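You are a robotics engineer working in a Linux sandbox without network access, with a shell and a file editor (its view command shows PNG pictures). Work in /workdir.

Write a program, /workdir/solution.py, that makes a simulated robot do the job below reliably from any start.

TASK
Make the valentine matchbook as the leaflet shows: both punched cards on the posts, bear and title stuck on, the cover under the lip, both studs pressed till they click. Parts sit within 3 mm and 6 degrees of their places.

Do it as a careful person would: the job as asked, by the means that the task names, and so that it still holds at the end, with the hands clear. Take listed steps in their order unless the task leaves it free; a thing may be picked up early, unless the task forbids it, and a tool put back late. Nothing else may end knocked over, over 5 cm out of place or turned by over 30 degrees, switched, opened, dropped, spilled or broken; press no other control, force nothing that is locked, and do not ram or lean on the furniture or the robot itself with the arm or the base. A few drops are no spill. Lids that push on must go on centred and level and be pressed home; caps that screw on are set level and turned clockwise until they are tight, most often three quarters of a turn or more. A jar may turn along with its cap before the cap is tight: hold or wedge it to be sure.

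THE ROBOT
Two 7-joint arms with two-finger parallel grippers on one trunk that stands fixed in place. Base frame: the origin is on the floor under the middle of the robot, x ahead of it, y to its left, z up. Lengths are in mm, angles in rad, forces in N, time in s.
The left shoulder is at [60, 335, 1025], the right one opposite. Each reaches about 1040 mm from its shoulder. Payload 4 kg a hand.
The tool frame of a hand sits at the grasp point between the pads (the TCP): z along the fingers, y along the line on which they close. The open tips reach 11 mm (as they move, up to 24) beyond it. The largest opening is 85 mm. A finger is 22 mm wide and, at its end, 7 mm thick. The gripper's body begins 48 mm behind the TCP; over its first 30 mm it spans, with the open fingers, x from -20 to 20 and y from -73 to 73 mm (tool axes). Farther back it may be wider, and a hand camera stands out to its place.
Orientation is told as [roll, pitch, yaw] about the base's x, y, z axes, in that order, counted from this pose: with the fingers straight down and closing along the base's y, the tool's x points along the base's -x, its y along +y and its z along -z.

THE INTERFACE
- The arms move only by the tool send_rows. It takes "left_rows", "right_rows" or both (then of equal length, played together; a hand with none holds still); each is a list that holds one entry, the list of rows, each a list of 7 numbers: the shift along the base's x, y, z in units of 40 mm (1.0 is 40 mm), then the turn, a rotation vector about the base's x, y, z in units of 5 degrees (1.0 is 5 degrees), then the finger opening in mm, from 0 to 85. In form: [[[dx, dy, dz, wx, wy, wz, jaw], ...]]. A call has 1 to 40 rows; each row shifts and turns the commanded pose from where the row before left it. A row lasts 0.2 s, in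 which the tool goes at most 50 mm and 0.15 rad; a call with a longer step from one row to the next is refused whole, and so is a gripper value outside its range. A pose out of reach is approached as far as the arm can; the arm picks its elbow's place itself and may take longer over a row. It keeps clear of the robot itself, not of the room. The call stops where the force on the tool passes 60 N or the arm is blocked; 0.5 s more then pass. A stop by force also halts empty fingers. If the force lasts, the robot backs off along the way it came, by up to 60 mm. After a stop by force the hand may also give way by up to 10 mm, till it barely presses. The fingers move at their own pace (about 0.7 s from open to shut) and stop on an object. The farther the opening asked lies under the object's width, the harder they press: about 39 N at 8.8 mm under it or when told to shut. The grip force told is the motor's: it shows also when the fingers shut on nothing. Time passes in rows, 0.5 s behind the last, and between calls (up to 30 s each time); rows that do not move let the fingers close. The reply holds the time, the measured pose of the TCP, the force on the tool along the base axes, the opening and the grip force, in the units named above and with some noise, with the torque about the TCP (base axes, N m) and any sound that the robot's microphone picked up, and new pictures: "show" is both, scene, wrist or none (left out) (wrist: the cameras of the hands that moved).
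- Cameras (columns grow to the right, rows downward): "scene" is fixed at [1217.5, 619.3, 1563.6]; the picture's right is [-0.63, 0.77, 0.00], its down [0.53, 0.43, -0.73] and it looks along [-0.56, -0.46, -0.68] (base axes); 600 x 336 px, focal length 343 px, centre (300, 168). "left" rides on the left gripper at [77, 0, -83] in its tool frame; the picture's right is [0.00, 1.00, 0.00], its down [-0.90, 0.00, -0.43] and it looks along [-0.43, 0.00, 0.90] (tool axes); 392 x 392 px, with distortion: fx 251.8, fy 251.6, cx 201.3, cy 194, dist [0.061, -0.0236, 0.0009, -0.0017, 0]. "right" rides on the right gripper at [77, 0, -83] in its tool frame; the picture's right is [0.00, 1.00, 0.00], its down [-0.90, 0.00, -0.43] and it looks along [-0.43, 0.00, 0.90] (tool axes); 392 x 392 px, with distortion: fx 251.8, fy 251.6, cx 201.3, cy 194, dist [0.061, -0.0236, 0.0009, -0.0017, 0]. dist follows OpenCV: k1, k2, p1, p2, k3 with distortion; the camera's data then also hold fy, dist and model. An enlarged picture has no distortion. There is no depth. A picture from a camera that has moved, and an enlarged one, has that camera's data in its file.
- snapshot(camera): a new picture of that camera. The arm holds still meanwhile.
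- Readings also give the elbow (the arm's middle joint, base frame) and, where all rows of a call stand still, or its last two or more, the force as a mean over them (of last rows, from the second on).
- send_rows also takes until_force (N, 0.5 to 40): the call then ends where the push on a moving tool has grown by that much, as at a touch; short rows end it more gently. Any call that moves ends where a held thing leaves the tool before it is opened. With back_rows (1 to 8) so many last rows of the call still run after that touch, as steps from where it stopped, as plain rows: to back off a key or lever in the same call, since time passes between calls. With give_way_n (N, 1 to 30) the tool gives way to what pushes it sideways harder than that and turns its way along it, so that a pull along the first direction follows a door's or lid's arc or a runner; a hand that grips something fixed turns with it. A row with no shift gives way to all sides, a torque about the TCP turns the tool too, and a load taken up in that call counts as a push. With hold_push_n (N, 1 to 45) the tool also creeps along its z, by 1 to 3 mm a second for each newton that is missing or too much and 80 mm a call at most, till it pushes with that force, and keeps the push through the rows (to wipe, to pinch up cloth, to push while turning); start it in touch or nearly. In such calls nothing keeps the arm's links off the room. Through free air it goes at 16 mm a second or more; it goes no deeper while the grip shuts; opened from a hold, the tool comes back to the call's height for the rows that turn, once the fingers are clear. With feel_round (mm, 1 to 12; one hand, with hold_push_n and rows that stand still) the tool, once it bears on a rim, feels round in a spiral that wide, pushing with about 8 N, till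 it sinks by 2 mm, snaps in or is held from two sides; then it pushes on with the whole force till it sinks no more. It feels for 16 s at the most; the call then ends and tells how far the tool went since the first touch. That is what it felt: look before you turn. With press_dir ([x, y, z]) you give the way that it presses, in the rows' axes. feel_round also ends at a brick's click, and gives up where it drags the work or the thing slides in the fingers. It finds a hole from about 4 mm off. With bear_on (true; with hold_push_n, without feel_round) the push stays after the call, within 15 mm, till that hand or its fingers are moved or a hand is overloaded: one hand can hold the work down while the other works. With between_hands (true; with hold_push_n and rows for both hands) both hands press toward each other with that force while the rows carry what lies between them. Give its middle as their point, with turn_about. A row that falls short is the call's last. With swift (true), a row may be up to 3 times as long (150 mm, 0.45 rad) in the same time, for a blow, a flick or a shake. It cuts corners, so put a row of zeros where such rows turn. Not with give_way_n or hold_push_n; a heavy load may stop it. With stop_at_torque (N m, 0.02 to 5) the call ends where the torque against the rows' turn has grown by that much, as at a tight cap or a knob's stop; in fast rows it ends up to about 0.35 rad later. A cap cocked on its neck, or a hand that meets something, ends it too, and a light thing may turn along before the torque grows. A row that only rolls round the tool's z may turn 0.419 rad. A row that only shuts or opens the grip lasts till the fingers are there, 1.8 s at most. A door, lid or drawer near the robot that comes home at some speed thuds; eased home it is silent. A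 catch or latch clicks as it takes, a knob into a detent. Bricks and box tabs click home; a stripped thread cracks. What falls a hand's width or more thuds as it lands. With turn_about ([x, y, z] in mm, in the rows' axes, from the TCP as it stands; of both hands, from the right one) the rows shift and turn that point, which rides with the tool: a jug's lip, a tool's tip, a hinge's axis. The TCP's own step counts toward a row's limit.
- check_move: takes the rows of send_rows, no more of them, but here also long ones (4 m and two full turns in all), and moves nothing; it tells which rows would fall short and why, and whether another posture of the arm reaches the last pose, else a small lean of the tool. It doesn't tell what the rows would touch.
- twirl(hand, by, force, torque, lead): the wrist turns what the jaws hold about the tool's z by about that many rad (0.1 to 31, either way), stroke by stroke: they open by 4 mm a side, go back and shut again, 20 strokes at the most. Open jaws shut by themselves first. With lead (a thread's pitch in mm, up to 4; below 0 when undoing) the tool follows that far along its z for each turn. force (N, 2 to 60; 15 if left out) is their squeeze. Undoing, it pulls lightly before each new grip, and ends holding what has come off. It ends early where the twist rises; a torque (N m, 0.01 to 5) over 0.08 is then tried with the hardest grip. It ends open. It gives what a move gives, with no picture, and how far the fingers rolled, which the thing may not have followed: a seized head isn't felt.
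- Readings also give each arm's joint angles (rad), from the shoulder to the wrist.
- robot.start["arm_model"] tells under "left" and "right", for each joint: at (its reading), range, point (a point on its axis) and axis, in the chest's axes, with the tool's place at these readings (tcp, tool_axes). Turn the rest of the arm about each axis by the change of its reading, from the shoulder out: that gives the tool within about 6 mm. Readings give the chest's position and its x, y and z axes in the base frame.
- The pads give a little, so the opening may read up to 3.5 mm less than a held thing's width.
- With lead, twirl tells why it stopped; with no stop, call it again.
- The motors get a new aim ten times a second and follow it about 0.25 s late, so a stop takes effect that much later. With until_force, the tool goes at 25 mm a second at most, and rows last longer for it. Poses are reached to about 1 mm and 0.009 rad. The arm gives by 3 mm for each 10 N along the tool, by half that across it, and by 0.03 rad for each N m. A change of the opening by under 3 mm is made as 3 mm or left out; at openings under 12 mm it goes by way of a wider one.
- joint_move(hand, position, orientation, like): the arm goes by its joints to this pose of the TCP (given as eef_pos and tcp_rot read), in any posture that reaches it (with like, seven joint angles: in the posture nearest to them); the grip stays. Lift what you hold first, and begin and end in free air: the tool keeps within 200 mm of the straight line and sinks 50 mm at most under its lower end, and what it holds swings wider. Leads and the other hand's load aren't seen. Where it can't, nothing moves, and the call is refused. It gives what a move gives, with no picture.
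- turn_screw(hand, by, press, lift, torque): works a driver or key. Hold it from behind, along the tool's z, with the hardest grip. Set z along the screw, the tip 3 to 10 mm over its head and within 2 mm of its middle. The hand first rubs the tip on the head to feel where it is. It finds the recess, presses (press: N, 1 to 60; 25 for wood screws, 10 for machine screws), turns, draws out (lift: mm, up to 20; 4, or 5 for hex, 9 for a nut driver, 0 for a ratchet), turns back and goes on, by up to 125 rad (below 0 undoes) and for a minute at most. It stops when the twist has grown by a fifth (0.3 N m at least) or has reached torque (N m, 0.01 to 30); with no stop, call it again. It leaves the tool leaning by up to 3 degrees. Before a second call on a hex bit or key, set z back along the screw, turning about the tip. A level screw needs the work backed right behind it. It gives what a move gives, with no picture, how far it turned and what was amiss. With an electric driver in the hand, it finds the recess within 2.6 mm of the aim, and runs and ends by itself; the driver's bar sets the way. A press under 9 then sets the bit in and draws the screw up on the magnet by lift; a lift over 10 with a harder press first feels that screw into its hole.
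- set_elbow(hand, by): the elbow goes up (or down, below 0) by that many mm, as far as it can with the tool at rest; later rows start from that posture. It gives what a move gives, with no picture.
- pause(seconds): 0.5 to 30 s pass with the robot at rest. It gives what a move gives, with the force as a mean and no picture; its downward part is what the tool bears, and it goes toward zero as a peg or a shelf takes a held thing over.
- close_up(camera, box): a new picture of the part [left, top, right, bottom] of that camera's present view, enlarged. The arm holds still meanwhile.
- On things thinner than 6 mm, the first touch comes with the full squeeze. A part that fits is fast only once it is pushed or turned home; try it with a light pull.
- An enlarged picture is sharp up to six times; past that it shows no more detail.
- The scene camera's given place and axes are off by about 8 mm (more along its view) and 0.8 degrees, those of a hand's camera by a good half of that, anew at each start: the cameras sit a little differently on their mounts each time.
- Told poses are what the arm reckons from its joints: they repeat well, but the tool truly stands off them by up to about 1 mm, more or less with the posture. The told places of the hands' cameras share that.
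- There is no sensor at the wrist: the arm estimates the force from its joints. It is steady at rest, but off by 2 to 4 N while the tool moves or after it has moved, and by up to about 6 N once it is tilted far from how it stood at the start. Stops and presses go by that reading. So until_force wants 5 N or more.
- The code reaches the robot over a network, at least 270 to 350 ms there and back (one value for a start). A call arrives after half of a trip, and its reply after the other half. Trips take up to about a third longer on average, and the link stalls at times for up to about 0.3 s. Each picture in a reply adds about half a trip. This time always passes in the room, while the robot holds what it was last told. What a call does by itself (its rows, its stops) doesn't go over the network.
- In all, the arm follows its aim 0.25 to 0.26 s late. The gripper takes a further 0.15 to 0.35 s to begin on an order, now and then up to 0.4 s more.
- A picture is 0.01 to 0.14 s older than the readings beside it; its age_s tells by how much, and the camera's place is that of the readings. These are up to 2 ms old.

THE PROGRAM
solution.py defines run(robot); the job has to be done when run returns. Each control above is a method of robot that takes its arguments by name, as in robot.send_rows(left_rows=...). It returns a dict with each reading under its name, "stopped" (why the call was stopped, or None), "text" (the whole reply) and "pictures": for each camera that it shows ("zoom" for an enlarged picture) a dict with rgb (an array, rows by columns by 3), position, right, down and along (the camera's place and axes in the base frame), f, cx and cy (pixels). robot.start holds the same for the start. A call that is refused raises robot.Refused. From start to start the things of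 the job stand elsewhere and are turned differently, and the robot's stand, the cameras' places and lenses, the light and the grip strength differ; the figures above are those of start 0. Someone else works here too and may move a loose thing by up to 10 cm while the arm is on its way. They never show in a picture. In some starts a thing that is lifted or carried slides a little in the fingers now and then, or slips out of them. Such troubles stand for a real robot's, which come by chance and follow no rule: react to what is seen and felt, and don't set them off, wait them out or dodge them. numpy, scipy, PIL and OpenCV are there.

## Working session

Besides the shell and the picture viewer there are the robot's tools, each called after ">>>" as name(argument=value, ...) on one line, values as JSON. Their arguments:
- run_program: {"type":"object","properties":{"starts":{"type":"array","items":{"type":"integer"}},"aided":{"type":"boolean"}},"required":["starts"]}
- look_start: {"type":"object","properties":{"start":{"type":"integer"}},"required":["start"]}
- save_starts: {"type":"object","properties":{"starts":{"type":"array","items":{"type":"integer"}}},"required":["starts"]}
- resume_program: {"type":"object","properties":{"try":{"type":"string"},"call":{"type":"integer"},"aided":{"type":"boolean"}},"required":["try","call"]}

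Start 0 reads:
time_s: 0.0
left_eef_pos: [428.3, 167.4, 1106.2]
left_tcp_rot: [0.0, 0.0, 0.0]
left_ft_force: [0.0, 0.0, 0.0]
left_moment: [0.0, 0.0, 0.0]
left_grip_width: 85.3
left_grasp_force: 0.0
left_joint angles: [-0.086, 0.276, -0.681, 1.407, 0.173, 1.518, 2.557]
left_elbow: [170.0, 346.1, 1430.8]
right_eef_pos: [401.0, -224.7, 1101.4]
right_tcp_rot: [0.0, 0.0, 0.0]
right_ft_force: [0.0, 0.0, 0.0]
right_moment: [0.0, 0.0, 0.0]
right_grip_width: 85.3
right_grasp_force: 0.1
right_joint angles: [-0.663, 0.302, -1.272, 1.543, 0.288, 1.508, 2.527]
right_elbow: [147.9, -411.1, 1428.1]
chest position: [-0.1, 0.0, 1024.8]
chest axes: [[1.0, 0.0, 0.0], [0.0, 1.0, 0.0], [0.0, 0.0, 1.0]]
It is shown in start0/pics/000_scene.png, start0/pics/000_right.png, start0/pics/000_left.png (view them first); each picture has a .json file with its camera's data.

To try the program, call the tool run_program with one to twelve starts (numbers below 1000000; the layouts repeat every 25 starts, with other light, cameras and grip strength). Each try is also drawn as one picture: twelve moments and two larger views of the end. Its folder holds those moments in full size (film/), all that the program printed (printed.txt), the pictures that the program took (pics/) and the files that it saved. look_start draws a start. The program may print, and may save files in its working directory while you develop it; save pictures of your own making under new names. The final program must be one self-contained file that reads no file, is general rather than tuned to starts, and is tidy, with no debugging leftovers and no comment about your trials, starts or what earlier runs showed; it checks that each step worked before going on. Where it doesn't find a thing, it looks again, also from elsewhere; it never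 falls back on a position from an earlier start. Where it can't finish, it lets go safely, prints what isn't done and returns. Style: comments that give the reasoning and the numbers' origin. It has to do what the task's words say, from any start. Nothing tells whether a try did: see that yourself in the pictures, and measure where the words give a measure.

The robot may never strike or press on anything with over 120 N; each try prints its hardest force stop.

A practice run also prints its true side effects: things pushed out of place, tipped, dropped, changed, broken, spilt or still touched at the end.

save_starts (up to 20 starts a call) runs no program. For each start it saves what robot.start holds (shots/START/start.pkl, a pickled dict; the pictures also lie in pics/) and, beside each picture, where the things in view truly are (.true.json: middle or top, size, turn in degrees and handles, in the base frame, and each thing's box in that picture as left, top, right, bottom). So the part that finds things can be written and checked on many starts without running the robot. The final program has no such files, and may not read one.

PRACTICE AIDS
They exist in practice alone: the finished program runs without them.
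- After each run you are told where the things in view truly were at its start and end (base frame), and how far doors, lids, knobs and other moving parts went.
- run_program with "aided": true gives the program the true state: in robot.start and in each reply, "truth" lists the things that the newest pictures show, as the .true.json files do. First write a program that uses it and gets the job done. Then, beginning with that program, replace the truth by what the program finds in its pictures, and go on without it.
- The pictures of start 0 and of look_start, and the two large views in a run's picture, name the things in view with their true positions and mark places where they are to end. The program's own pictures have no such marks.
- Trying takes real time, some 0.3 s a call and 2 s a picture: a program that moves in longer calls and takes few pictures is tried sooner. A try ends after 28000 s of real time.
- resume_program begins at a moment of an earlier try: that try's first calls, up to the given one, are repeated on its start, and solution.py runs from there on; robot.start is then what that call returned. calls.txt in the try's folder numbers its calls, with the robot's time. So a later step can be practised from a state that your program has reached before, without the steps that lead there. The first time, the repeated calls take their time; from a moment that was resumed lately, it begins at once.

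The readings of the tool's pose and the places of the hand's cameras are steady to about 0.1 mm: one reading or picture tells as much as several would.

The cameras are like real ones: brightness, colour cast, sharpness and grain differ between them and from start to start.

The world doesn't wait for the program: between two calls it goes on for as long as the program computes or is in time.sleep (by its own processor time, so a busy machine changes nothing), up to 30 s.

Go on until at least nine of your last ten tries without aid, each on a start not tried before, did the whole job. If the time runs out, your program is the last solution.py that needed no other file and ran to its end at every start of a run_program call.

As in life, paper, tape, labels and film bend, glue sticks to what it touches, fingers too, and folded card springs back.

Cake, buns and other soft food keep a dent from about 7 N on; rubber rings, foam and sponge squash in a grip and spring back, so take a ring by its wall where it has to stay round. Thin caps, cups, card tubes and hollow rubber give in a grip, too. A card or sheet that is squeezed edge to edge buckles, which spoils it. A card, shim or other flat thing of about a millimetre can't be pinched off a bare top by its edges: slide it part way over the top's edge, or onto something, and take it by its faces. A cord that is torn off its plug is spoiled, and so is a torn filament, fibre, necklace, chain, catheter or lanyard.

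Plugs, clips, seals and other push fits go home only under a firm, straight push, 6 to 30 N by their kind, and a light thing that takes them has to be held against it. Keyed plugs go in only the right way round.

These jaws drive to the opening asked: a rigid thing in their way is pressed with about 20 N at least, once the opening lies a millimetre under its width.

```bash
cd /workdir; ls -laR . | head -50; nproc; free -g; python3 -V
```

```text
.:
total 16
drwxr-xr-x  4 agent agent 4096 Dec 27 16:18 .
drwxr-xr-x 22 root  root  4096 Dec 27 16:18 ..
drwxr-xr-x  2 agent agent 4096 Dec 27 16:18 pics
drwxr-xr-x  3 agent agent 4096 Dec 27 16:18 start0

./pics:
total 8
drwxr-xr-x 2 agent agent 4096 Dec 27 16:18 .
drwxr-xr-x 4 agent agent 4096 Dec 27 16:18 ..

./start0:
total 12
drwxr-xr-x 3 agent agent 4096 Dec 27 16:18 .
drwxr-xr-x 4 agent agent 4096 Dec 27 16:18 ..
drwxr-xr-x 2 agent agent 4096 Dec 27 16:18 pics

./start0/pics:
total 828
drwxr-xr-x 2 agent agent   4096 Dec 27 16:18 .
drwxr-xr-x 3 agent agent   4096 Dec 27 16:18 ..
-rw-r--r-- 1 agent agent    268 Jan  1  1970 000_left.json
-rw-r--r-- 1 agent agent 224087 Jan  1  1970 000_left.png
-rw-r--r-- 1 agent agent    271 Jan  1  1970 000_right.json
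-rw-r--r-- 1 agent agent 219587 Jan  1  1970 000_right.png
-rw-r--r-- 1 agent agent    196 Jan  1  1970 000_scene.json
-rw-r--r-- 1 agent agent 378504 Jan  1  1970 000_scene.png
2
               total        used        free      shared  buff/cache   available
Mem:               3           0           3           0           0           3
Swap:              0           0           0
Python 3.13.15
```

View /workdir/start0/pics/000_scene.png

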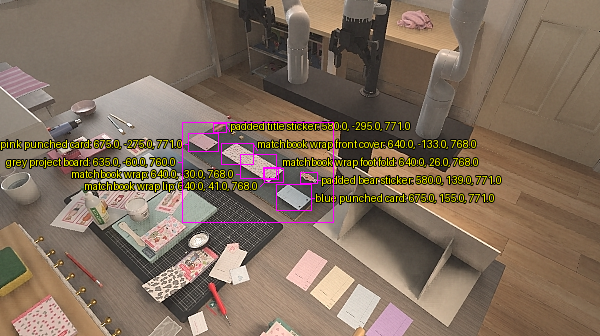

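View /workdir/start0/pics/000_right.png

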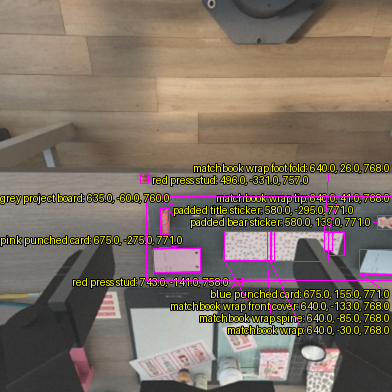

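View /workdir/start0/pics/000_left.png

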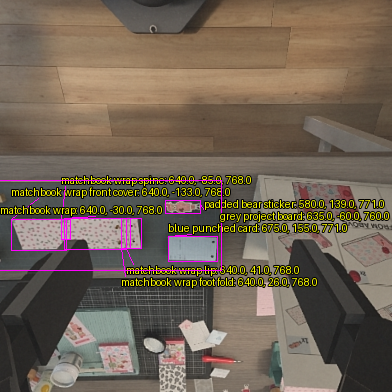

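>>> save_starts(starts=[0,1,2,3,4,5,6,7,8,9,10,11,12,13,14,15,16,17,18,19])

```text
shots/0: start.pkl, pics/000_scene.true.json, pics/000_right.true.json, pics/000_left.true.json
shots/1: start.pkl, pics/000_scene.true.json, pics/000_right.true.json, pics/000_left.true.json
shots/2: start.pkl, pics/000_scene.true.json, pics/000_right.true.json, pics/000_left.true.json
shots/3: start.pkl, pics/000_scene.true.json, pics/000_right.true.json, pics/000_left.true.json
shots/4: start.pkl, pics/000_scene.true.json, pics/000_right.true.json, pics/000_left.true.json
shots/5: start.pkl, pics/000_scene.true.json, pics/000_right.true.json, pics/000_left.true.json
shots/6: start.pkl, pics/000_scene.true.json, pics/000_right.true.json, pics/000_left.true.json
shots/7: start.pkl, pics/000_scene.true.json, pics/000_right.true.json, pics/000_left.true.json
shots/8: start.pkl, pics/000_scene.true.json, pics/000_right.true.json, pics/000_left.true.json
shots/9: start.pkl, pics/000_scene.true.json, pics/000_right.true.json, pics/000_left.true.json
shots/10: start.pkl, pics/000_scene.true.json, pics/000_right.true.json, pics/000_left.true.json
shots/11: start.pkl, pics/000_scene.true.json, pics/000_right.true.json, pics/000_left.true.json
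shots/12: start.pkl, pics/000_scene.true.json, pics/000_right.true.json, pics/000_left.true.json
shots/13: start.pkl, pics/000_scene.true.json, pics/000_right.true.json, pics/000_left.true.json
shots/14: start.pkl, pics/000_scene.true.json, pics/000_right.true.json, pics/000_left.true.json
shots/15: start.pkl, pics/000_scene.true.json, pics/000_right.true.json, pics/000_left.true.json
shots/16: start.pkl, pics/000_scene.true.json, pics/000_right.true.json, pics/000_left.true.json
shots/17: start.pkl, pics/000_scene.true.json, pics/000_right.true.json, pics/000_left.true.json
shots/18: start.pkl, pics/000_scene.true.json, pics/000_right.true.json, pics/000_left.true.json
shots/19: start.pkl, pics/000_scene.true.json, pics/000_right.true.json, pics/000_left.true.json
```

```bash
cd /workdir; cat start0/pics/*.json; pip list 2>/dev/null
```

```text
{"position": [350.3, 167.4, 1189.2], "right": [0.0016, 1.0, 0.0011], "down": [0.9024, -0.002, 0.431], "along": [0.431, 0.0004, -0.9024], "f": 251.8, "cx": 201.3, "cy": 194.0, "fy": 251.6, "dist": [0.061, -0.0236, 0.0009, -0.0017, 0], "model": "radial", "age_s": 0.041}{"position": [325.2, -224.5, 1183.8], "right": [0.0013, 1.0, 0.0019], "down": [0.9023, -0.002, 0.4313], "along": [0.4313, 0.0012, -0.9023], "f": 251.8, "cx": 201.3, "cy": 194.0, "fy": 251.6, "dist": [0.061, -0.0236, 0.0009, -0.0017, 0], "model": "radial", "age_s": 0.025}{"position": [1217.5, 619.3, 1563.6], "right": [-0.6331, 0.7741, 0.0], "down": [0.5299, 0.4334, -0.729], "along": [-0.5643, -0.4615, -0.6845], "f": 342.9, "cx": 300.0, "cy": 168.0, "age_s": 0.073}
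```

```bash
cd /workdir; ls -R shots/0; cat shots/0/pics/000_scene.true.json; echo; cat shots/0/pics/000_right.true.json; echo; python3 -c "
import pickle
d=pickle.load(open('shots/0/start.pkl','rb'))
for k,v in d.items():
    if k=='pictures':
        for c,p in v.items(): print(c,{a:(b if a!='rgb' else b.shape) for a,b in p.items()})
    else: print(k,repr(v))
"; python3 -c "import cv2,scipy,numpy,PIL;print(cv2.__version__,scipy.__version__,numpy.__version__,PIL.__version__)"; python3 -c "import matplotlib"
```

```text
shots/0:
pics
start.pkl

shots/0/pics:
000_left.json
000_left.png
000_left.true.json
000_right.json
000_right.png
000_right.true.json
000_scene.json
000_scene.png
000_scene.true.json
{"time_s": 0.0, "things": [{"name": "blue punched card", "centre": [675.0, 155.0, 771.0], "size": [58.0, 96.0, 1.0], "yaw": 178.0, "tilt": 0, "foot_top_z": [770.0, 771.0], "box": [276, 184, 311, 210]}, {"name": "pink punched card", "centre": [675.0, -275.0, 771.0], "size": [58.0, 96.0, 1.0], "yaw": -178.0, "tilt": 0, "foot_top_z": [770.0, 771.0], "box": [188, 133, 218, 151]}, {"name": "padded bear sticker", "centre": [580.0, 139.0, 771.0], "size": [26.0, 65.0, 2.0], "yaw": -180.0, "tilt": 0, "foot_top_z": [770.0, 772.0], "box": [300, 172, 317, 183]}, {"name": "padded title sticker", "centre": [580.0, -295.0, 771.0], "size": [56.0, 14.0, 2.0], "yaw": -180.0, "tilt": 0, "foot_top_z": [770.0, 772.0], "box": [213, 123, 226, 132]}, {"name": "red press stud", "centre": [496.0, -331.0, 757.0], "size": [14.0, 14.0, 16.0], "yaw": -90.0, "tilt": 90, "foot_top_z": [748.0, 766.0]}, {"name": "red press stud", "centre": [743.0, -141.0, 758.0], "size": [14.0, 14.0, 16.0], "yaw": -2.0, "tilt": 0, "foot_top_z": [750.0, 766.0]}, {"name": "matchbook wrap lip", "centre": [640.0, 41.0, 768.0],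 "handles": [[652.0, 44.0, 768.0]], "moves": "turns", "axis": [1.0, 0.0, 0.0], "pivot": [640.0, 30.0, 768.0], "now": 0.0, "shut_open": [90.0, 0.0], "box": [264, 168, 283, 182]}, {"name": "matchbook wrap front cover", "centre": [640.0, -133.0, 768.0], "handles": [[640.0, -170.0, 768.0]], "moves": "turns", "axis": [-1.0, 0.0, 0.0], "pivot": [640.0, -89.0, 768.0], "now": -0.0, "shut_open": [90.0, 0.0], "box": [221, 143, 253, 164]}, {"name": "matchbook wrap foot fold", "centre": [640.0, 26.0, 768.0], "moves": "turns", "axis": [1.0, 0.0, 0.0], "pivot": [640.0, 22.0, 768.0], "now": 0.0, "shut_open": [90.0, 0.0], "box": [263, 167, 278, 179]}, {"name": "matchbook wrap spine", "centre": [640.0, -85.0, 768.0], "moves": "turns", "axis": [-1.0, 0.0, 0.0], "pivot": [640.0, -82.0, 768.0], "now": -0.0, "shut_open": [90.0, 0.0]}, {"name": "matchbook wrap", "centre": [640.0, -30.0, 768.0], "size": [70.0, 104.0, 1.0], "yaw": -180.0, "tilt": 0, "foot_top_z": [768.0, 769.0], "box": [240, 154, 276, 178]}, {"name": "grey project board", "centre": [635.0, -60.0, 760.0], "size": [540.0, 200.0, 20.0], "yaw": -90.0, "tilt": 0, "foot_top_z": [750.0, 770.0], "box": [182, 122, 333, 222]}]}
{"time_s": 0.0, "things": [{"name": "blue punched card", "centre": [675.0, 155.0, 771.0], "size": [58.0, 96.0, 1.0], "yaw": 178.0, "tilt": 0, "foot_top_z": [770.0, 771.0], "box": [359, 249, 403, 274]}, {"name": "pink punched card", "centre": [675.0, -275.0, 771.0], "size": [58.0, 96.0, 1.0], "yaw": -178.0, "tilt": 0, "foot_top_z": [770.0, 771.0], "box": [153, 248, 200, 272]}, {"name": "padded bear sticker", "centre": [580.0, 139.0, 771.0], "size": [26.0, 65.0, 2.0], "yaw": -180.0, "tilt": 0, "foot_top_z": [770.0, 772.0], "box": [377, 215, 403, 229]}, {"name": "padded title sticker", "centre": [580.0, -295.0, 771.0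], "size": [56.0, 14.0, 2.0], "yaw": -180.0, "tilt": 0, "foot_top_z": [770.0, 772.0], "box": [160, 208, 169, 234]}, {"name": "red press stud", "centre": [496.0, -331.0, 757.0], "size": [14.0, 14.0, 16.0], "yaw": -90.0, "tilt": 90, "foot_top_z": [748.0, 766.0], "box": [140, 173, 148, 183]}, {"name": "red press stud", "centre": [743.0, -141.0, 758.0], "size": [14.0, 14.0, 16.0], "yaw": -2.0, "tilt": 0, "foot_top_z": [750.0, 766.0], "box": [235, 277, 242, 285]}, {"name": "matchbook wrap lip", "centre": [640.0, 41.0, 768.0], "handles": [[652.0, 44.0, 768.0]], "moves": "turns", "axis": [1.0, 0.0, 0.0], "pivot": [640.0, 30.0, 768.0], "now": 0.0, "shut_open": [90.0, 0.0], "box": [328, 232, 344, 255]}, {"name": "matchbook wrap front cover", "centre": [640.0, -133.0, 768.0], "handles": [[640.0, -170.0, 768.0]], "moves": "turns", "axis": [-1.0, 0.0, 0.0], "pivot": [640.0, -89.0, 768.0], "now": -0.0, "shut_open": [90.0, 0.0], "box": [224, 231, 271, 260]}, {"name": "matchbook wrap foot fold", "centre": [640.0, 26.0, 768.0], "moves": "turns", "axis": [1.0, 0.0, 0.0], "pivot": [640.0, 22.0, 768.0], "now": 0.0, "shut_open": [90.0, 0.0], "box": [324, 232, 332, 250]}, {"name": "matchbook wrap spine", "centre": [640.0, -85.0, 768.0], "moves": "turns", "axis": [-1.0, 0.0, 0.0], "pivot": [640.0, -82.0, 768.0], "now": -0.0, "shut_open": [90.0, 0.0], "box": [267, 231, 274, 260]}, {"name": "matchbook wrap", "centre": [640.0, -30.0, 768.0], "size": [70.0, 104.0, 1.0], "yaw": -180.0, "tilt": 0, "foot_top_z": [768.0, 769.0], "box": [270, 231, 328, 261]}, {"name": "grey project board", "centre": [635.0, -60.0, 760.0], "size": [540.0, 200.0, 20.0], "yaw": -90.0, "tilt": 0, "foot_top_z": [750.0, 770.0], "box": [146, 196, 403, 280]}]}
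stopped None
text 'time_s: 0.0\nleft_eef_pos: [428.3, 167.4, 1106.2]\nleft_tcp_rot: [0.0, 0.0, 0.0]\nleft_ft_force: [0.0, 0.0, 0.0]\nleft_moment: [0.0, 0.0, 0.0]\nleft_grip_width: 85.3\nleft_grasp_force: 0.0\nleft_joint angles: [-0.086, 0.276, -0.681, 1.407, 0.173, 1.518, 2.557]\nleft_elbow: [170.0, 346.1, 1430.8]\nright_eef_pos: [401.0, -224.7, 1101.4]\nright_tcp_rot: [0.0, 0.0, 0.0]\nright_ft_force: [0.0, 0.0, 0.0]\nright_moment: [0.0, 0.0, 0.0]\nright_grip_width: 85.3\nright_grasp_force: 0.1\nright_joint angles: [-0.663, 0.302, -1.272, 1.543, 0.288, 1.508, 2.527]\nright_elbow: [147.9, -411.1, 1428.1]\nchest position: [-0.1, 0.0, 1024.8]\nchest axes: [[1.0, 0.0, 0.0], [0.0, 1.0, 0.0], [0.0, 0.0, 1.0]]'
time_s 0.0
left_eef_pos [428.3, 167.4, 1106.2]
left_tcp_rot [0.0, 0.0, 0.0]
left_ft_force [0.0, 0.0, 0.0]
left_moment [0.0, 0.0, 0.0]
left_grip_width 85.3
left_grasp_force 0.0
left_joint angles [-0.086, 0.276, -0.681, 1.407, 0.173, 1.518, 2.557]
left_elbow [170.0, 346.1, 1430.8]
right_eef_pos [401.0, -224.7, 1101.4]
right_tcp_rot [0.0, 0.0, 0.0]
right_ft_force [0.0, 0.0, 0.0]
right_moment [0.0, 0.0, 0.0]
right_grip_width 85.3
right_grasp_force 0.1
right_joint angles [-0.663, 0.302, -1.272, 1.543, 0.288, 1.508, 2.527]
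right_elbow [147.9, -411.1, 1428.1]
chest position [-0.1, 0.0, 1024.8]
chest axes [[1.0, 0.0, 0.0], [0.0, 1.0, 0.0], [0.0, 0.0, 1.0]]
scene {'position': array([1217.5,  619.3, 1563.6]), 'right': array([-0.6331,  0.7741,  0.    ]), 'down': array([ 0.5299,  0.4334, -0.729 ]), 'along': array([-0.5643, -0.4615, -0.6845]), 'f': 342.9, 'cx': 300.0, 'cy': 168.0, 'age_s': 0.073, 'rgb': (336, 600, 3)}
right {'position': array([ 325.2, -224.5, 1183.8]), 'right': array([0.0013, 1.    , 0.0019]), 'down': array([ 0.9023, -0.002 ,  0.4313]), 'along': array([ 0.4313,  0.0012, -0.9023]), 'f': 251.8, 'cx': 201.3, 'cy': 194.0, 'fy': 251.6, 'dist': array([ 0.061 , -0.0236,  0.0009, -0.0017,  0.    ]), 'model': 'radial', 'age_s': 0.025, 'rgb': (392, 392, 3)}
left {'position': array([ 350.3,  167.4, 1189.2]), 'right': array([0.0016, 1.    , 0.0011]), 'down': array([ 0.9024, -0.002 ,  0.431 ]), 'along': array([ 4.310e-01,  4.000e-04, -9.024e-01]), 'f': 251.8, 'cx': 201.3, 'cy': 194.0, 'fy': 251.6, 'dist': array([ 0.061 , -0.0236,  0.0009, -0.0017,  0.    ]), 'model': 'radial', 'age_s': 0.041, 'rgb': (392, 392, 3)}
arm_model {'left': {'at': [-0.08587, 0.27629, -0.68085, 1.40621, 0.17314, 1.51913, 2.55673], 'range': [[-3.05433, 3.05433], [-2.19911, 2.19911], [-3.05433, 3.05433], [0.03491, 2.53073], [-3.05433, 3.05433], [-2.04204, 2.04204], [-3.05433, 3.05433]], 'point': [[60.0, 330.0, -128.4], [59.5, 335.4, 0.0], [116.2, 346.6, 202.4], [170.0, 346.3, 405.9], [340.1, 226.0, 396.3], [428.1, 167.5, 390.8], [428.1, 167.3, 223.3]], 'axis': [[0.0, 0.0, -1.0], [-0.0857, 0.9963, 0.0], [0.2718, 0.0234, 0.9621], [0.5367, 0.8261, -0.1717], [0.8325, -0.5516, -0.0515], [0.5524, 0.8336, 0.0003], [0.0004, 0.0002, -1.0]], 'slides': [False, False, False, False, False, False, False], 'tcp': [428.2, 167.4, 81.3],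 'tool_axes': [[-1.0, 0.0003, -0.0004], [0.0003, 1.0, 0.0001], [0.0004, 0.0002, -1.0]]}, 'right': {'at': [-0.66288, 0.30212, -1.27235, 1.54339, 0.28885, 1.50849, 2.52724], 'range': [[-3.05433, 3.05433], [-2.19911, 2.19911], [-3.05433, 3.05433], [0.03491, 2.53073], [-3.05433, 3.05433], [-2.04204, 2.04204], [-3.05433, 3.05433]], 'point': [[60.0, -330.0, -128.4], [56.7, -334.2, 0.0], [102.1, -377.8, 200.8], [148.0, -411.3, 403.5], [314.6, -286.3, 392.6], [400.9, -225.2, 386.1], [400.9, -224.9, 218.6]], 'axis': [[0.0, 0.0, 1.0], [0.6153, 0.7883, 0.0], [-0.2346, 0.1831, -0.9547], [-0.5384, 0.7933, 0.2844], [-0.8155, -0.5755, 0.0613], [-0.5765, 0.8171, 0.0002], [-0.0008, -0.0007, 1.0]], 'slides': [False, False, False, False, False, False, False], 'tcp': [401.0, -224.8, 76.6], 'tool_axes': [[-1.0, -0.0001, -0.0008], [-0.0001, 1.0, 0.0007], [0.0008, 0.0007, -1.0]]}}
4.12.0 1.16.1 2.3.5 12.3.0Traceback (most recent call last):
  File "<string>", line 1, in <module>
    import matplotlib
ModuleNotFoundError: No module named 'matplotlib'
```

```bash
cd /workdir; python3 -c "
import json,glob
for s in range(20):
    T={}
    st=[]
    for c in ['scene','left','right']:
        for t in json.load(open(f'shots/{s}/pics/000_{c}.true.json'))['things']:
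            if t['name']=='red press stud':
                k=(tuple(t['centre']),t['tilt'],t['yaw'])
                if k not in st: st.append(k)
            else: T[t['name']]=t
    print(s)
    for n,t in T.items():
        if 'size' in t: print('   ',n,t['centre'],t['yaw'],t['size'],t['foot_top_z'])
    print('   ',st)
"
python3 -c "
from PIL import Image
im=Image.open('shots/0/pics/000_scene.png'); im.resize((1800,1008),Image.LANCZOS).save('/tmp/a.png')
"
```

```text
0
    blue punched card [675.0, 155.0, 771.0] 178.0 [58.0, 96.0, 1.0] [770.0, 771.0]
    pink punched card [675.0, -275.0, 771.0] -178.0 [58.0, 96.0, 1.0] [770.0, 771.0]
    padded bear sticker [580.0, 139.0, 771.0] -180.0 [26.0, 65.0, 2.0] [770.0, 772.0]
    padded title sticker [580.0, -295.0, 771.0] -180.0 [56.0, 14.0, 2.0] [770.0, 772.0]
    matchbook wrap [640.0, -30.0, 768.0] -180.0 [70.0, 104.0, 1.0] [768.0, 769.0]
    grey project board [635.0, -60.0, 760.0] -90.0 [540.0, 200.0, 20.0] [750.0, 770.0]
    [((496.0, -331.0, 757.0), 90, -90.0), ((743.0, -141.0, 758.0), 0, -2.0)]
1
    blue punched card [675.0, 155.0, 771.0] 178.0 [58.0, 96.0, 1.0] [770.0, 771.0]
    pink punched card [675.0, -275.0, 771.0] -178.0 [58.0, 96.0, 1.0] [770.0, 771.0]
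    padded bear sticker [580.0, 138.0, 771.0] 180.0 [26.0, 65.0, 2.0] [770.0, 772.0]
    padded title sticker [580.0, -295.0, 771.0] 180.0 [56.0, 14.0, 2.0] [770.0, 772.0]
    matchbook leaflet [633.0, 479.0, 883.0] -95.0 [420.0, 193.0, 265.0] [750.0, 1015.0]
    cream library card [832.0, 415.0, 750.0] -93.0 [62.0, 104.0, 0.0] [750.0, 750.0]
    pink library card [835.0, 335.0, 750.0] -86.0 [62.0, 104.0, 0.0] [750.0, 750.0]
    matchbook wrap [640.0, -30.0, 768.0] 180.0 [70.0, 104.0, 1.0] [768.0, 769.0]
    grey project board [635.0, -60.0, 760.0] -90.0 [540.0, 200.0, 20.0] [750.0, 770.0]
    blue library card [835.0, 495.0, 750.0] -88.0 [62.0, 104.0, 0.0] [750.0, 750.0]
    [((588.0, 52.0, 766.0), 0, -38.0), ((722.0, -56.0, 766.0), 0, 81.0)]
2
    blue punched card [725.0, 155.0, 771.0] 178.0 [58.0, 96.0, 1.0] [770.0, 771.0]
    pink punched card [725.0, -275.0, 771.0] -178.0 [58.0, 96.0, 1.0] [770.0, 771.0]
    padded bear sticker [630.0, 138.0, 771.0] 180.0 [26.0, 65.0, 2.0] [770.0, 772.0]
    padded title sticker [630.0, -295.0, 771.0] 180.0 [56.0, 14.0, 2.0] [770.0, 772.0]
    grey project board [685.0, -60.0, 760.0] -90.0 [540.0, 200.0, 20.0] [750.0, 770.0]
    matchbook wrap [690.0, -30.0, 768.0] 180.0 [70.0, 104.0, 1.0] [768.0, 769.0]
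    [((571.0, -313.0, 758.0), 0, -37.0), ((774.0, -146.0, 766.0), 0, -28.0)]
3
    blue punched card [725.0, 205.0, 771.0] 178.0 [58.0, 96.0, 1.0] [770.0, 771.0]
    pink punched card [725.0, -225.0, 771.0] -178.0 [58.0, 96.0, 1.0] [770.0, 771.0]
    padded bear sticker [630.0, 188.0, 771.0] 180.0 [26.0, 65.0, 2.0] [770.0, 772.0]
    padded title sticker [630.0, -245.0, 771.0] 180.0 [56.0, 14.0, 2.0] [770.0, 772.0]
    grey project board [685.0, -10.0, 760.0] -90.0 [540.0, 200.0, 20.0] [750.0, 770.0]
    matchbook wrap [690.0, 20.0, 768.0] 180.0 [70.0, 104.0, 1.0] [768.0, 769.0]
    matchbook leaflet [710.0, 557.0, 883.0] -90.0 [420.0, 193.0, 265.0] [750.0, 1015.0]
    floral card scrap [886.0, -154.0, 756.0] -92.0 [34.0, 25.0, 0.0] [756.0, 756.0]
    [((618.0, 60.0, 766.0), 0, -164.0), ((748.0, -58.0, 766.0), 0, 66.0)]
4
    blue punched card [725.0, 105.0, 771.0] 178.0 [58.0, 96.0, 1.0] [770.0, 771.0]
    pink punched card [725.0, -325.0, 771.0] -178.0 [58.0, 96.0, 1.0] [770.0, 771.0]
    padded bear sticker [630.0, 88.0, 771.0] 180.0 [26.0, 65.0, 2.0] [770.0, 772.0]
    padded title sticker [630.0, -345.0, 771.0] 180.0 [56.0, 14.0, 2.0] [770.0, 772.0]
    matchbook leaflet [682.0, 408.0, 883.0] -93.0 [420.0, 193.0, 265.0] [750.0, 1015.0]
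    matchbook wrap [690.0, -80.0, 768.0] 180.0 [70.0, 104.0, 1.0] [768.0, 769.0]
    grey project board [685.0, -110.0, 760.0] -90.0 [540.0, 200.0, 20.0] [750.0, 770.0]
    [((773.0, -144.0, 766.0), 0, 110.0), ((587.0, -185.0, 766.0), 0, -156.0)]
5
    blue punched card [675.0, 105.0, 771.0] 178.0 [58.0, 96.0, 1.0] [770.0, 771.0]
    pink punched card [675.0, -325.0, 771.0] -178.0 [58.0, 96.0, 1.0] [770.0, 771.0]
    padded bear sticker [580.0, 88.0, 771.0] 180.0 [26.0, 65.0, 2.0] [770.0, 772.0]
    padded title sticker [580.0, -345.0, 771.0] 180.0 [56.0, 14.0, 2.0] [770.0, 772.0]
    matchbook leaflet [636.0, 398.0, 883.0] -97.0 [420.0, 193.0, 265.0] [750.0, 1015.0]
    grey project board [635.0, -110.0, 760.0] -90.0 [540.0, 200.0, 20.0] [750.0, 770.0]
    matchbook wrap [640.0, -80.0, 768.0] 180.0 [70.0, 104.0, 1.0] [768.0, 769.0]
    pink library card [835.0, 285.0, 750.0] -86.0 [62.0, 104.0, 0.0] [750.0, 750.0]
    [((562.0, -80.0, 766.0), 0, -27.0), ((588.0, -216.0, 766.0), 0, -161.0)]
6
    blue punched card [725.0, 155.0, 771.0] 178.0 [58.0, 96.0, 1.0] [770.0, 771.0]
    pink punched card [725.0, -275.0, 771.0] -178.0 [58.0, 96.0, 1.0] [770.0, 771.0]
    padded bear sticker [630.0, 139.0, 771.0] -180.0 [26.0, 65.0, 2.0] [770.0, 772.0]
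    padded title sticker [630.0, -295.0, 771.0] -180.0 [56.0, 14.0, 2.0] [770.0, 772.0]
    matchbook leaflet [686.0, 461.0, 883.0] -83.0 [420.0, 193.0, 265.0] [750.0, 1015.0]
    [((783.0, -214.0, 766.0), 0, 63.0)]
7
    blue punched card [725.0, 105.0, 771.0] 178.0 [58.0, 96.0, 1.0] [770.0, 771.0]
    pink punched card [725.0, -325.0, 771.0] -178.0 [58.0, 96.0, 1.0] [770.0, 771.0]
    padded bear sticker [630.0, 89.0, 771.0] -180.0 [26.0, 65.0, 2.0] [770.0, 772.0]
    padded title sticker [630.0, -345.0, 771.0] -180.0 [56.0, 14.0, 2.0] [770.0, 772.0]
    grey project board [685.0, -110.0, 760.0] -90.0 [540.0, 200.0, 20.0] [750.0, 770.0]
    matchbook wrap [690.0, -80.0, 768.0] -180.0 [70.0, 104.0, 1.0] [768.0, 769.0]
    matchbook leaflet [668.0, 439.0, 883.0] -91.0 [420.0, 193.0, 265.0] [750.0, 1015.0]
    [((568.0, 30.0, 758.0), 0, -79.0), ((609.0, -179.0, 766.0), 0, -145.0)]
8
    blue punched card [675.0, 205.0, 771.0] 178.0 [58.0, 96.0, 1.0] [770.0, 771.0]
    pink punched card [675.0, -225.0, 771.0] -178.0 [58.0, 96.0, 1.0] [770.0, 771.0]
    padded bear sticker [580.0, 188.0, 771.0] 180.0 [26.0, 65.0, 2.0] [770.0, 772.0]
    padded title sticker [580.0, -245.0, 771.0] 180.0 [56.0, 14.0, 2.0] [770.0, 772.0]
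    matchbook leaflet [643.0, 542.0, 883.0] -87.0 [420.0, 193.0, 265.0] [750.0, 1015.0]
    matchbook wrap [640.0, 20.0, 768.0] 180.0 [70.0, 104.0, 1.0] [768.0, 769.0]
    grey project board [635.0, -10.0, 760.0] -90.0 [540.0, 200.0, 20.0] [750.0, 770.0]
    [((750.0, 113.0, 758.0), 180, -97.0), ((727.0, -226.0, 766.0), 0, -27.0)]
9
    blue punched card [725.0, 155.0, 771.0] 178.0 [58.0, 96.0, 1.0] [770.0, 771.0]
    pink punched card [725.0, -275.0, 771.0] -178.0 [58.0, 96.0, 1.0] [770.0, 771.0]
    padded bear sticker [630.0, 138.0, 771.0] 180.0 [26.0, 65.0, 2.0] [770.0, 772.0]
    padded title sticker [630.0, -295.0, 771.0] 180.0 [56.0, 14.0, 2.0] [770.0, 772.0]
    matchbook wrap [690.0, -30.0, 768.0] 180.0 [70.0, 104.0, 1.0] [768.0, 769.0]
    matchbook leaflet [677.0, 492.0, 883.0] -91.0 [420.0, 193.0, 265.0] [750.0, 1015.0]
    grey project board [685.0, -60.0, 760.0] -90.0 [540.0, 200.0, 20.0] [750.0, 770.0]
    [((575.0, -262.0, 758.0), 0, 89.0), ((576.0, 52.0, 758.0), 0, -87.0)]
10
    blue punched card [675.0, 155.0, 771.0] 178.0 [58.0, 96.0, 1.0] [770.0, 771.0]
    pink punched card [675.0, -275.0, 771.0] -178.0 [58.0, 96.0, 1.0] [770.0, 771.0]
    padded bear sticker [580.0, 138.0, 771.0] 180.0 [26.0, 65.0, 2.0] [770.0, 772.0]
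    padded title sticker [580.0, -295.0, 771.0] 180.0 [56.0, 14.0, 2.0] [770.0, 772.0]
    matchbook leaflet [643.0, 484.0, 883.0] -95.0 [420.0, 193.0, 265.0] [750.0, 1015.0]
    matchbook wrap [640.0, -30.0, 768.0] 180.0 [70.0, 104.0, 1.0] [768.0, 769.0]
    grey project board [635.0, -60.0, 760.0] -90.0 [540.0, 200.0, 20.0] [750.0, 770.0]
    floral card scrap [836.0, -204.0, 756.0] -92.0 [34.0, 25.0, 0.0] [756.0, 756.0]
    cream library card [832.0, 415.0, 750.0] -93.0 [62.0, 104.0, 0.0] [750.0, 750.0]
    pink library card [835.0, 335.0, 750.0] -86.0 [62.0, 104.0, 0.0] [750.0, 750.0]
    [((543.0, 54.0, 766.0), 0, -96.0), ((613.0, 99.0, 766.0), 0, 103.0)]
11
    blue punched card [725.0, 105.0, 771.0] 178.0 [58.0, 96.0, 1.0] [770.0, 771.0]
    pink punched card [725.0, -325.0, 771.0] -178.0 [58.0, 96.0, 1.0] [770.0, 771.0]
    padded bear sticker [630.0, 88.0, 771.0] 180.0 [26.0, 65.0, 2.0] [770.0, 772.0]
    padded title sticker [630.0, -345.0, 771.0] 180.0 [56.0, 14.0, 2.0] [770.0, 772.0]
    matchbook leaflet [663.0, 400.0, 883.0] -93.0 [420.0, 193.0, 265.0] [750.0, 1015.0]
    grey project board [685.0, -110.0, 760.0] -90.0 [540.0, 200.0, 20.0] [750.0, 770.0]
    matchbook wrap [690.0, -80.0, 768.0] 180.0 [70.0, 104.0, 1.0] [768.0, 769.0]
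    [((769.0, -140.0, 766.0), 0, 17.0), ((609.0, -65.0, 766.0), 0, -20.0)]
12
    blue punched card [725.0, 155.0, 771.0] 178.0 [58.0, 96.0, 1.0] [770.0, 771.0]
    pink punched card [725.0, -275.0, 771.0] -178.0 [58.0, 96.0, 1.0] [770.0, 771.0]
    padded bear sticker [630.0, 138.0, 771.0] 180.0 [26.0, 65.0, 2.0] [770.0, 772.0]
    padded title sticker [630.0, -295.0, 771.0] 180.0 [56.0, 14.0, 2.0] [770.0, 772.0]
    matchbook wrap [690.0, -30.0, 768.0] 180.0 [70.0, 104.0, 1.0] [768.0, 769.0]
    grey project board [685.0, -60.0, 760.0] -90.0 [540.0, 200.0, 20.0] [750.0, 770.0]
    [((634.0, -9.0, 766.0), 0, 163.0), ((758.0, -90.0, 766.0), 0, 4.0)]
13
    blue punched card [675.0, 155.0, 771.0] 178.0 [58.0, 96.0, 1.0] [770.0, 771.0]
    pink punched card [675.0, -275.0, 771.0] -178.0 [58.0, 96.0, 1.0] [770.0, 771.0]
    padded bear sticker [580.0, 138.0, 771.0] 180.0 [26.0, 65.0, 2.0] [770.0, 772.0]
    padded title sticker [580.0, -295.0, 771.0] 180.0 [56.0, 14.0, 2.0] [770.0, 772.0]
    matchbook wrap [640.0, -30.0, 768.0] 180.0 [70.0, 104.0, 1.0] [768.0, 769.0]
    grey project board [635.0, -60.0, 760.0] -90.0 [540.0, 200.0, 20.0] [750.0, 770.0]
    [((558.0, 25.0, 766.0), 0, 20.0), ((575.0, -80.0, 766.0), 0, -115.0)]
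14
    blue punched card [725.0, 55.0, 771.0] 178.0 [58.0, 96.0, 1.0] [770.0, 771.0]
    pink punched card [725.0, -375.0, 771.0] -178.0 [58.0, 96.0, 1.0] [770.0, 771.0]
    padded bear sticker [630.0, 38.0, 771.0] 180.0 [26.0, 65.0, 2.0] [770.0, 772.0]
    padded title sticker [630.0, -395.0, 771.0] 180.0 [56.0, 14.0, 2.0] [770.0, 772.0]
    grey project board [685.0, -160.0, 760.0] -90.0 [540.0, 200.0, 20.0] [750.0, 770.0]
    matchbook wrap [690.0, -130.0, 768.0] 180.0 [70.0, 104.0, 1.0] [768.0, 769.0]
    matchbook leaflet [686.0, 386.0, 883.0] -88.0 [420.0, 193.0, 265.0] [750.0, 1015.0]
    [((797.0, -336.0, 758.0), 0, -55.0), ((620.0, -85.0, 766.0), 0, 143.0)]
15
    blue punched card [675.0, 205.0, 771.0] 178.0 [58.0, 96.0, 1.0] [770.0, 771.0]
    pink punched card [675.0, -225.0, 771.0] -178.0 [58.0, 96.0, 1.0] [770.0, 771.0]
    padded bear sticker [580.0, 188.0, 771.0] 180.0 [26.0, 65.0, 2.0] [770.0, 772.0]
    padded title sticker [580.0, -245.0, 771.0] 180.0 [56.0, 14.0, 2.0] [770.0, 772.0]
    matchbook leaflet [639.0, 502.0, 883.0] -90.0 [420.0, 193.0, 265.0] [750.0, 1015.0]
    matchbook wrap [640.0, 20.0, 768.0] 180.0 [70.0, 104.0, 1.0] [768.0, 769.0]
    grey project board [635.0, -10.0, 760.0] -90.0 [540.0, 200.0, 20.0] [750.0, 770.0]
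    pink library card [835.0, 385.0, 750.0] -86.0 [62.0, 104.0, 0.0] [750.0, 750.0]
    [((565.0, 82.0, 766.0), 0, 157.0), ((663.0, -145.0, 766.0), 0, -61.0)]
16
    blue punched card [625.0, 155.0, 771.0] 178.0 [58.0, 96.0, 1.0] [770.0, 771.0]
    pink punched card [625.0, -275.0, 771.0] -178.0 [58.0, 96.0, 1.0] [770.0, 771.0]
    padded bear sticker [530.0, 138.0, 771.0] 180.0 [26.0, 65.0, 2.0] [770.0, 772.0]
    padded title sticker [530.0, -295.0, 771.0] 180.0 [56.0, 14.0, 2.0] [770.0, 772.0]
    matchbook leaflet [573.0, 442.0, 883.0] -87.0 [420.0, 193.0, 265.0] [750.0, 1015.0]
    grey project board [585.0, -60.0, 760.0] -90.0 [540.0, 200.0, 20.0] [750.0, 770.0]
    matchbook wrap [590.0, -30.0, 768.0] 180.0 [70.0, 104.0, 1.0] [768.0, 769.0]
    floral card scrap [786.0, -204.0, 756.0] -92.0 [34.0, 25.0, 0.0] [756.0, 756.0]
    word sticker [746.0, -455.0, 751.0] -90.0 [48.0, 11.0, 0.0] [750.0, 751.0]
    [((562.0, -198.0, 766.0), 0, -81.0), ((476.0, -76.0, 758.0), 0, 137.0)]
17
    blue punched card [675.0, 155.0, 771.0] 178.0 [58.0, 96.0, 1.0] [770.0, 771.0]
    pink punched card [675.0, -275.0, 771.0] -178.0 [58.0, 96.0, 1.0] [770.0, 771.0]
    padded bear sticker [580.0, 138.0, 771.0] 180.0 [26.0, 65.0, 2.0] [770.0, 772.0]
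    padded title sticker [580.0, -295.0, 771.0] 180.0 [56.0, 14.0, 2.0] [770.0, 772.0]
    grey project board [635.0, -60.0, 760.0] -90.0 [540.0, 200.0, 20.0] [750.0, 770.0]
    matchbook wrap [640.0, -30.0, 768.0] 180.0 [70.0, 104.0, 1.0] [768.0, 769.0]
    matchbook leaflet [610.0, 484.0, 883.0] -90.0 [420.0, 193.0, 265.0] [750.0, 1015.0]
    floral card scrap [836.0, -204.0, 756.0] -92.0 [34.0, 25.0, 0.0] [756.0, 756.0]
    [((521.0, -173.0, 758.0), 0, -173.0), ((585.0, -190.0, 765.0), 90, 88.0)]
18
    blue punched card [675.0, 205.0, 771.0] 178.0 [58.0, 96.0, 1.0] [770.0, 771.0]
    pink punched card [675.0, -225.0, 771.0] -178.0 [58.0, 96.0, 1.0] [770.0, 771.0]
    padded bear sticker [580.0, 188.0, 771.0] 180.0 [26.0, 65.0, 2.0] [770.0, 772.0]
    padded title sticker [580.0, -245.0, 771.0] 180.0 [56.0, 14.0, 2.0] [770.0, 772.0]
    matchbook leaflet [643.0, 527.0, 883.0] -91.0 [420.0, 193.0, 265.0] [750.0, 1015.0]
    matchbook wrap [640.0, 20.0, 768.0] 180.0 [70.0, 104.0, 1.0] [768.0, 769.0]
    grey project board [635.0, -10.0, 760.0] -90.0 [540.0, 200.0, 20.0] [750.0, 770.0]
    [((579.0, 95.0, 766.0), 0, -22.0), ((536.0, -163.0, 766.0), 0, -56.0)]
19
    blue punched card [725.0, 255.0, 771.0] 178.0 [58.0, 96.0, 1.0] [770.0, 771.0]
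    pink punched card [725.0, -175.0, 771.0] -178.0 [58.0, 96.0, 1.0] [770.0, 771.0]
    padded bear sticker [630.0, 238.0, 771.0] 180.0 [26.0, 65.0, 2.0] [770.0, 772.0]
    padded title sticker [630.0, -195.0, 771.0] 180.0 [56.0, 14.0, 2.0] [770.0, 772.0]
    grey project board [685.0, 40.0, 760.0] -90.0 [540.0, 200.0, 20.0] [750.0, 770.0]
    matchbook wrap [690.0, 70.0, 768.0] 180.0 [70.0, 104.0, 1.0] [768.0, 769.0]
    matchbook leaflet [671.0, 596.0, 883.0] -86.0 [420.0, 193.0, 265.0] [750.0, 1015.0]
    floral card scrap [886.0, -104.0, 756.0] -92.0 [34.0, 25.0, 0.0] [756.0, 756.0]
    [((671.0, -92.0, 766.0), 0, -107.0), ((632.0, -2.0, 766.0), 0, 155.0)]
```

View /tmp/a.png

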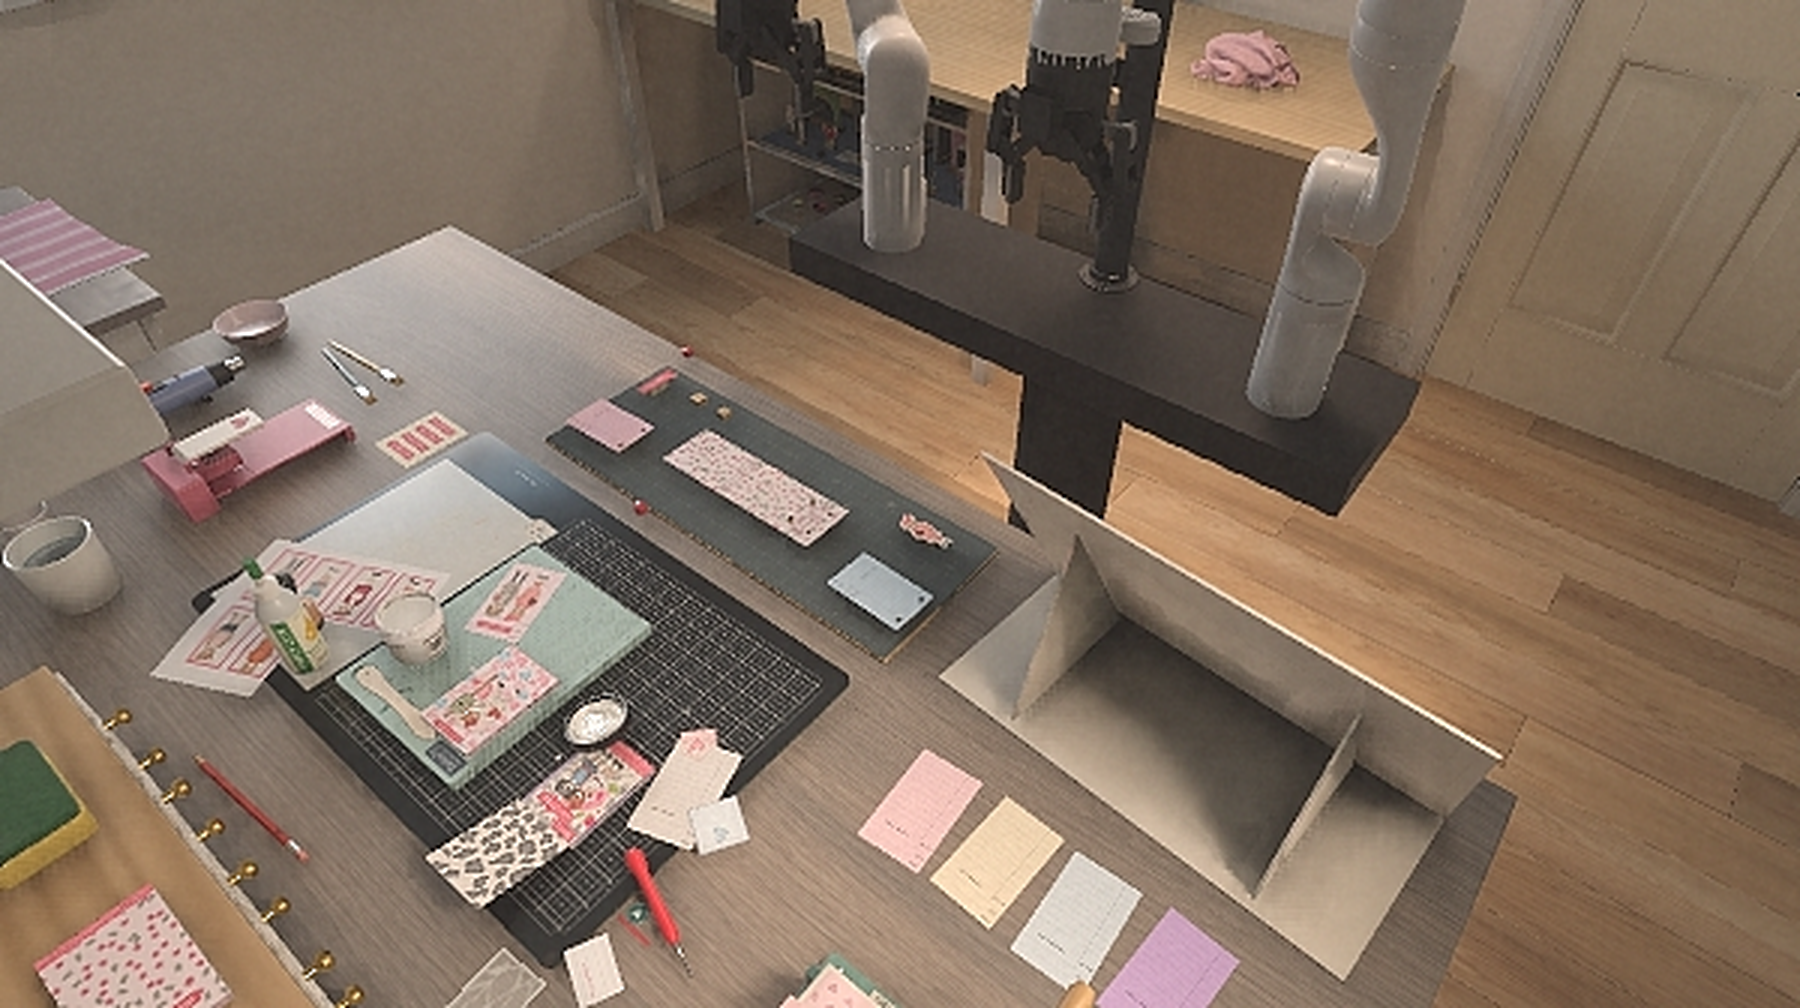

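```bash
mkdir -p /workdir/dev; cd /workdir; cat > dev/base.py <<'EOF'
import numpy as np, cv2
from scipy.spatial.transform import Rotation as Rot
R0=np.diag([-1.,1,-1])
def rpy2R(r): return Rot.from_euler('xyz',r).as_matrix()@R0
def ori(roll=0,pitch=0,yaw=0): return rpy2R(np.radians([roll,pitch,yaw]))
class Bot:
    def __init__(s,robot):
        s.r=robot; s.last=robot.start
        s.jaw={h:min(85.,robot.start[h+'_grip_width']) for h in('left','right')}
    def pos(s,h): return np.array(s.last[h+'_eef_pos'],float)
    def rot(s,h): return rpy2R(s.last[h+'_tcp_rot'])
    def rows(s,h,p,R=None,jaw=None,step=45,astep=0.14,n=None,p0=None,Ra=None):
        p0=s.pos(h) if p0 is None else p0; Ra=s.rot(h) if Ra is None else Ra
        R=Ra if R is None else R
        if jaw is not None: s.jaw[h]=jaw
        d=np.asarray(p,float)-p0; w=Rot.from_matrix(R@Ra.T).as_rotvec()
        n=n or max(1,int(np.ceil(max(np.linalg.norm(d)/step,np.linalg.norm(w)/astep))))
        return [[*(d/n/40),*(np.degrees(w)/n/5),s.jaw[h]] for _ in range(n)]
    def send(s,h,rows,**k):
        for i in range(0,len(rows),40):
            s.last=s.r.send_rows(**{h+'_rows':[[[float(v) for v in r] for r in rows[i:i+40]]]},**k)
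            if s.last['stopped']: print('STOP',s.last['stopped']); break
        return s.last
    def go(s,h,p,R=None,jaw=None,step=45,astep=0.14,n=None,**k):
        return s.send(h,s.rows(h,p,R,jaw,step,astep,n),**k)
    def cam_at(s,h,target,R,dist,**k):
        along=R@np.array([-0.431,0,0.9023]); c=np.asarray(target,float)-dist*along
        return s.go(h,c-R@np.array([77,0,-83.]),R,**k)
    def rep(s,h,tag=''):
        L=s.last
        print(tag,h,'t',L['time_s'],'p',L[h+'_eef_pos'],'r',L[h+'_tcp_rot'],'F',L[h+'_ft_force'],'M',L[h+'_moment'],'w',L[h+'_grip_width'],'gf',L[h+'_grasp_force'],'stop',L['stopped'])
EOF
cat > dev/e1.py <<'EOF'
def run(robot):
    b=Bot(robot)
    R=ori(0,-40,0)
    b.cam_at('left',[620,480,885],R,380)
    b.rep('left')
    print(b.last['text'])
    r=robot.snapshot(camera='left'); print(r['text'])
    for box in ([0,40,200,240],[192,40,392,240],[0,150,200,350],[192,150,392,350]):
        r=robot.close_up(camera='left',box=box)
    print(r['text'], {k:(v if k!='rgb' else v.shape) for k,v in r['pictures']['zoom'].items()})
    b.go('left',[400,400,1100],ori())
    R=ori(0,15,0)
    for t in ([620,-260,770],[630,-100,770],[630,20,770],[620,150,770]):
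        b.cam_at('right',t,R,230)
        b.rep('right')
        robot.snapshot(camera='right')
        robot.close_up(camera='right',box=[100,80,300,280])
EOF
cat dev/base.py dev/e1.py > solution.py
```

```text
(no output)
```

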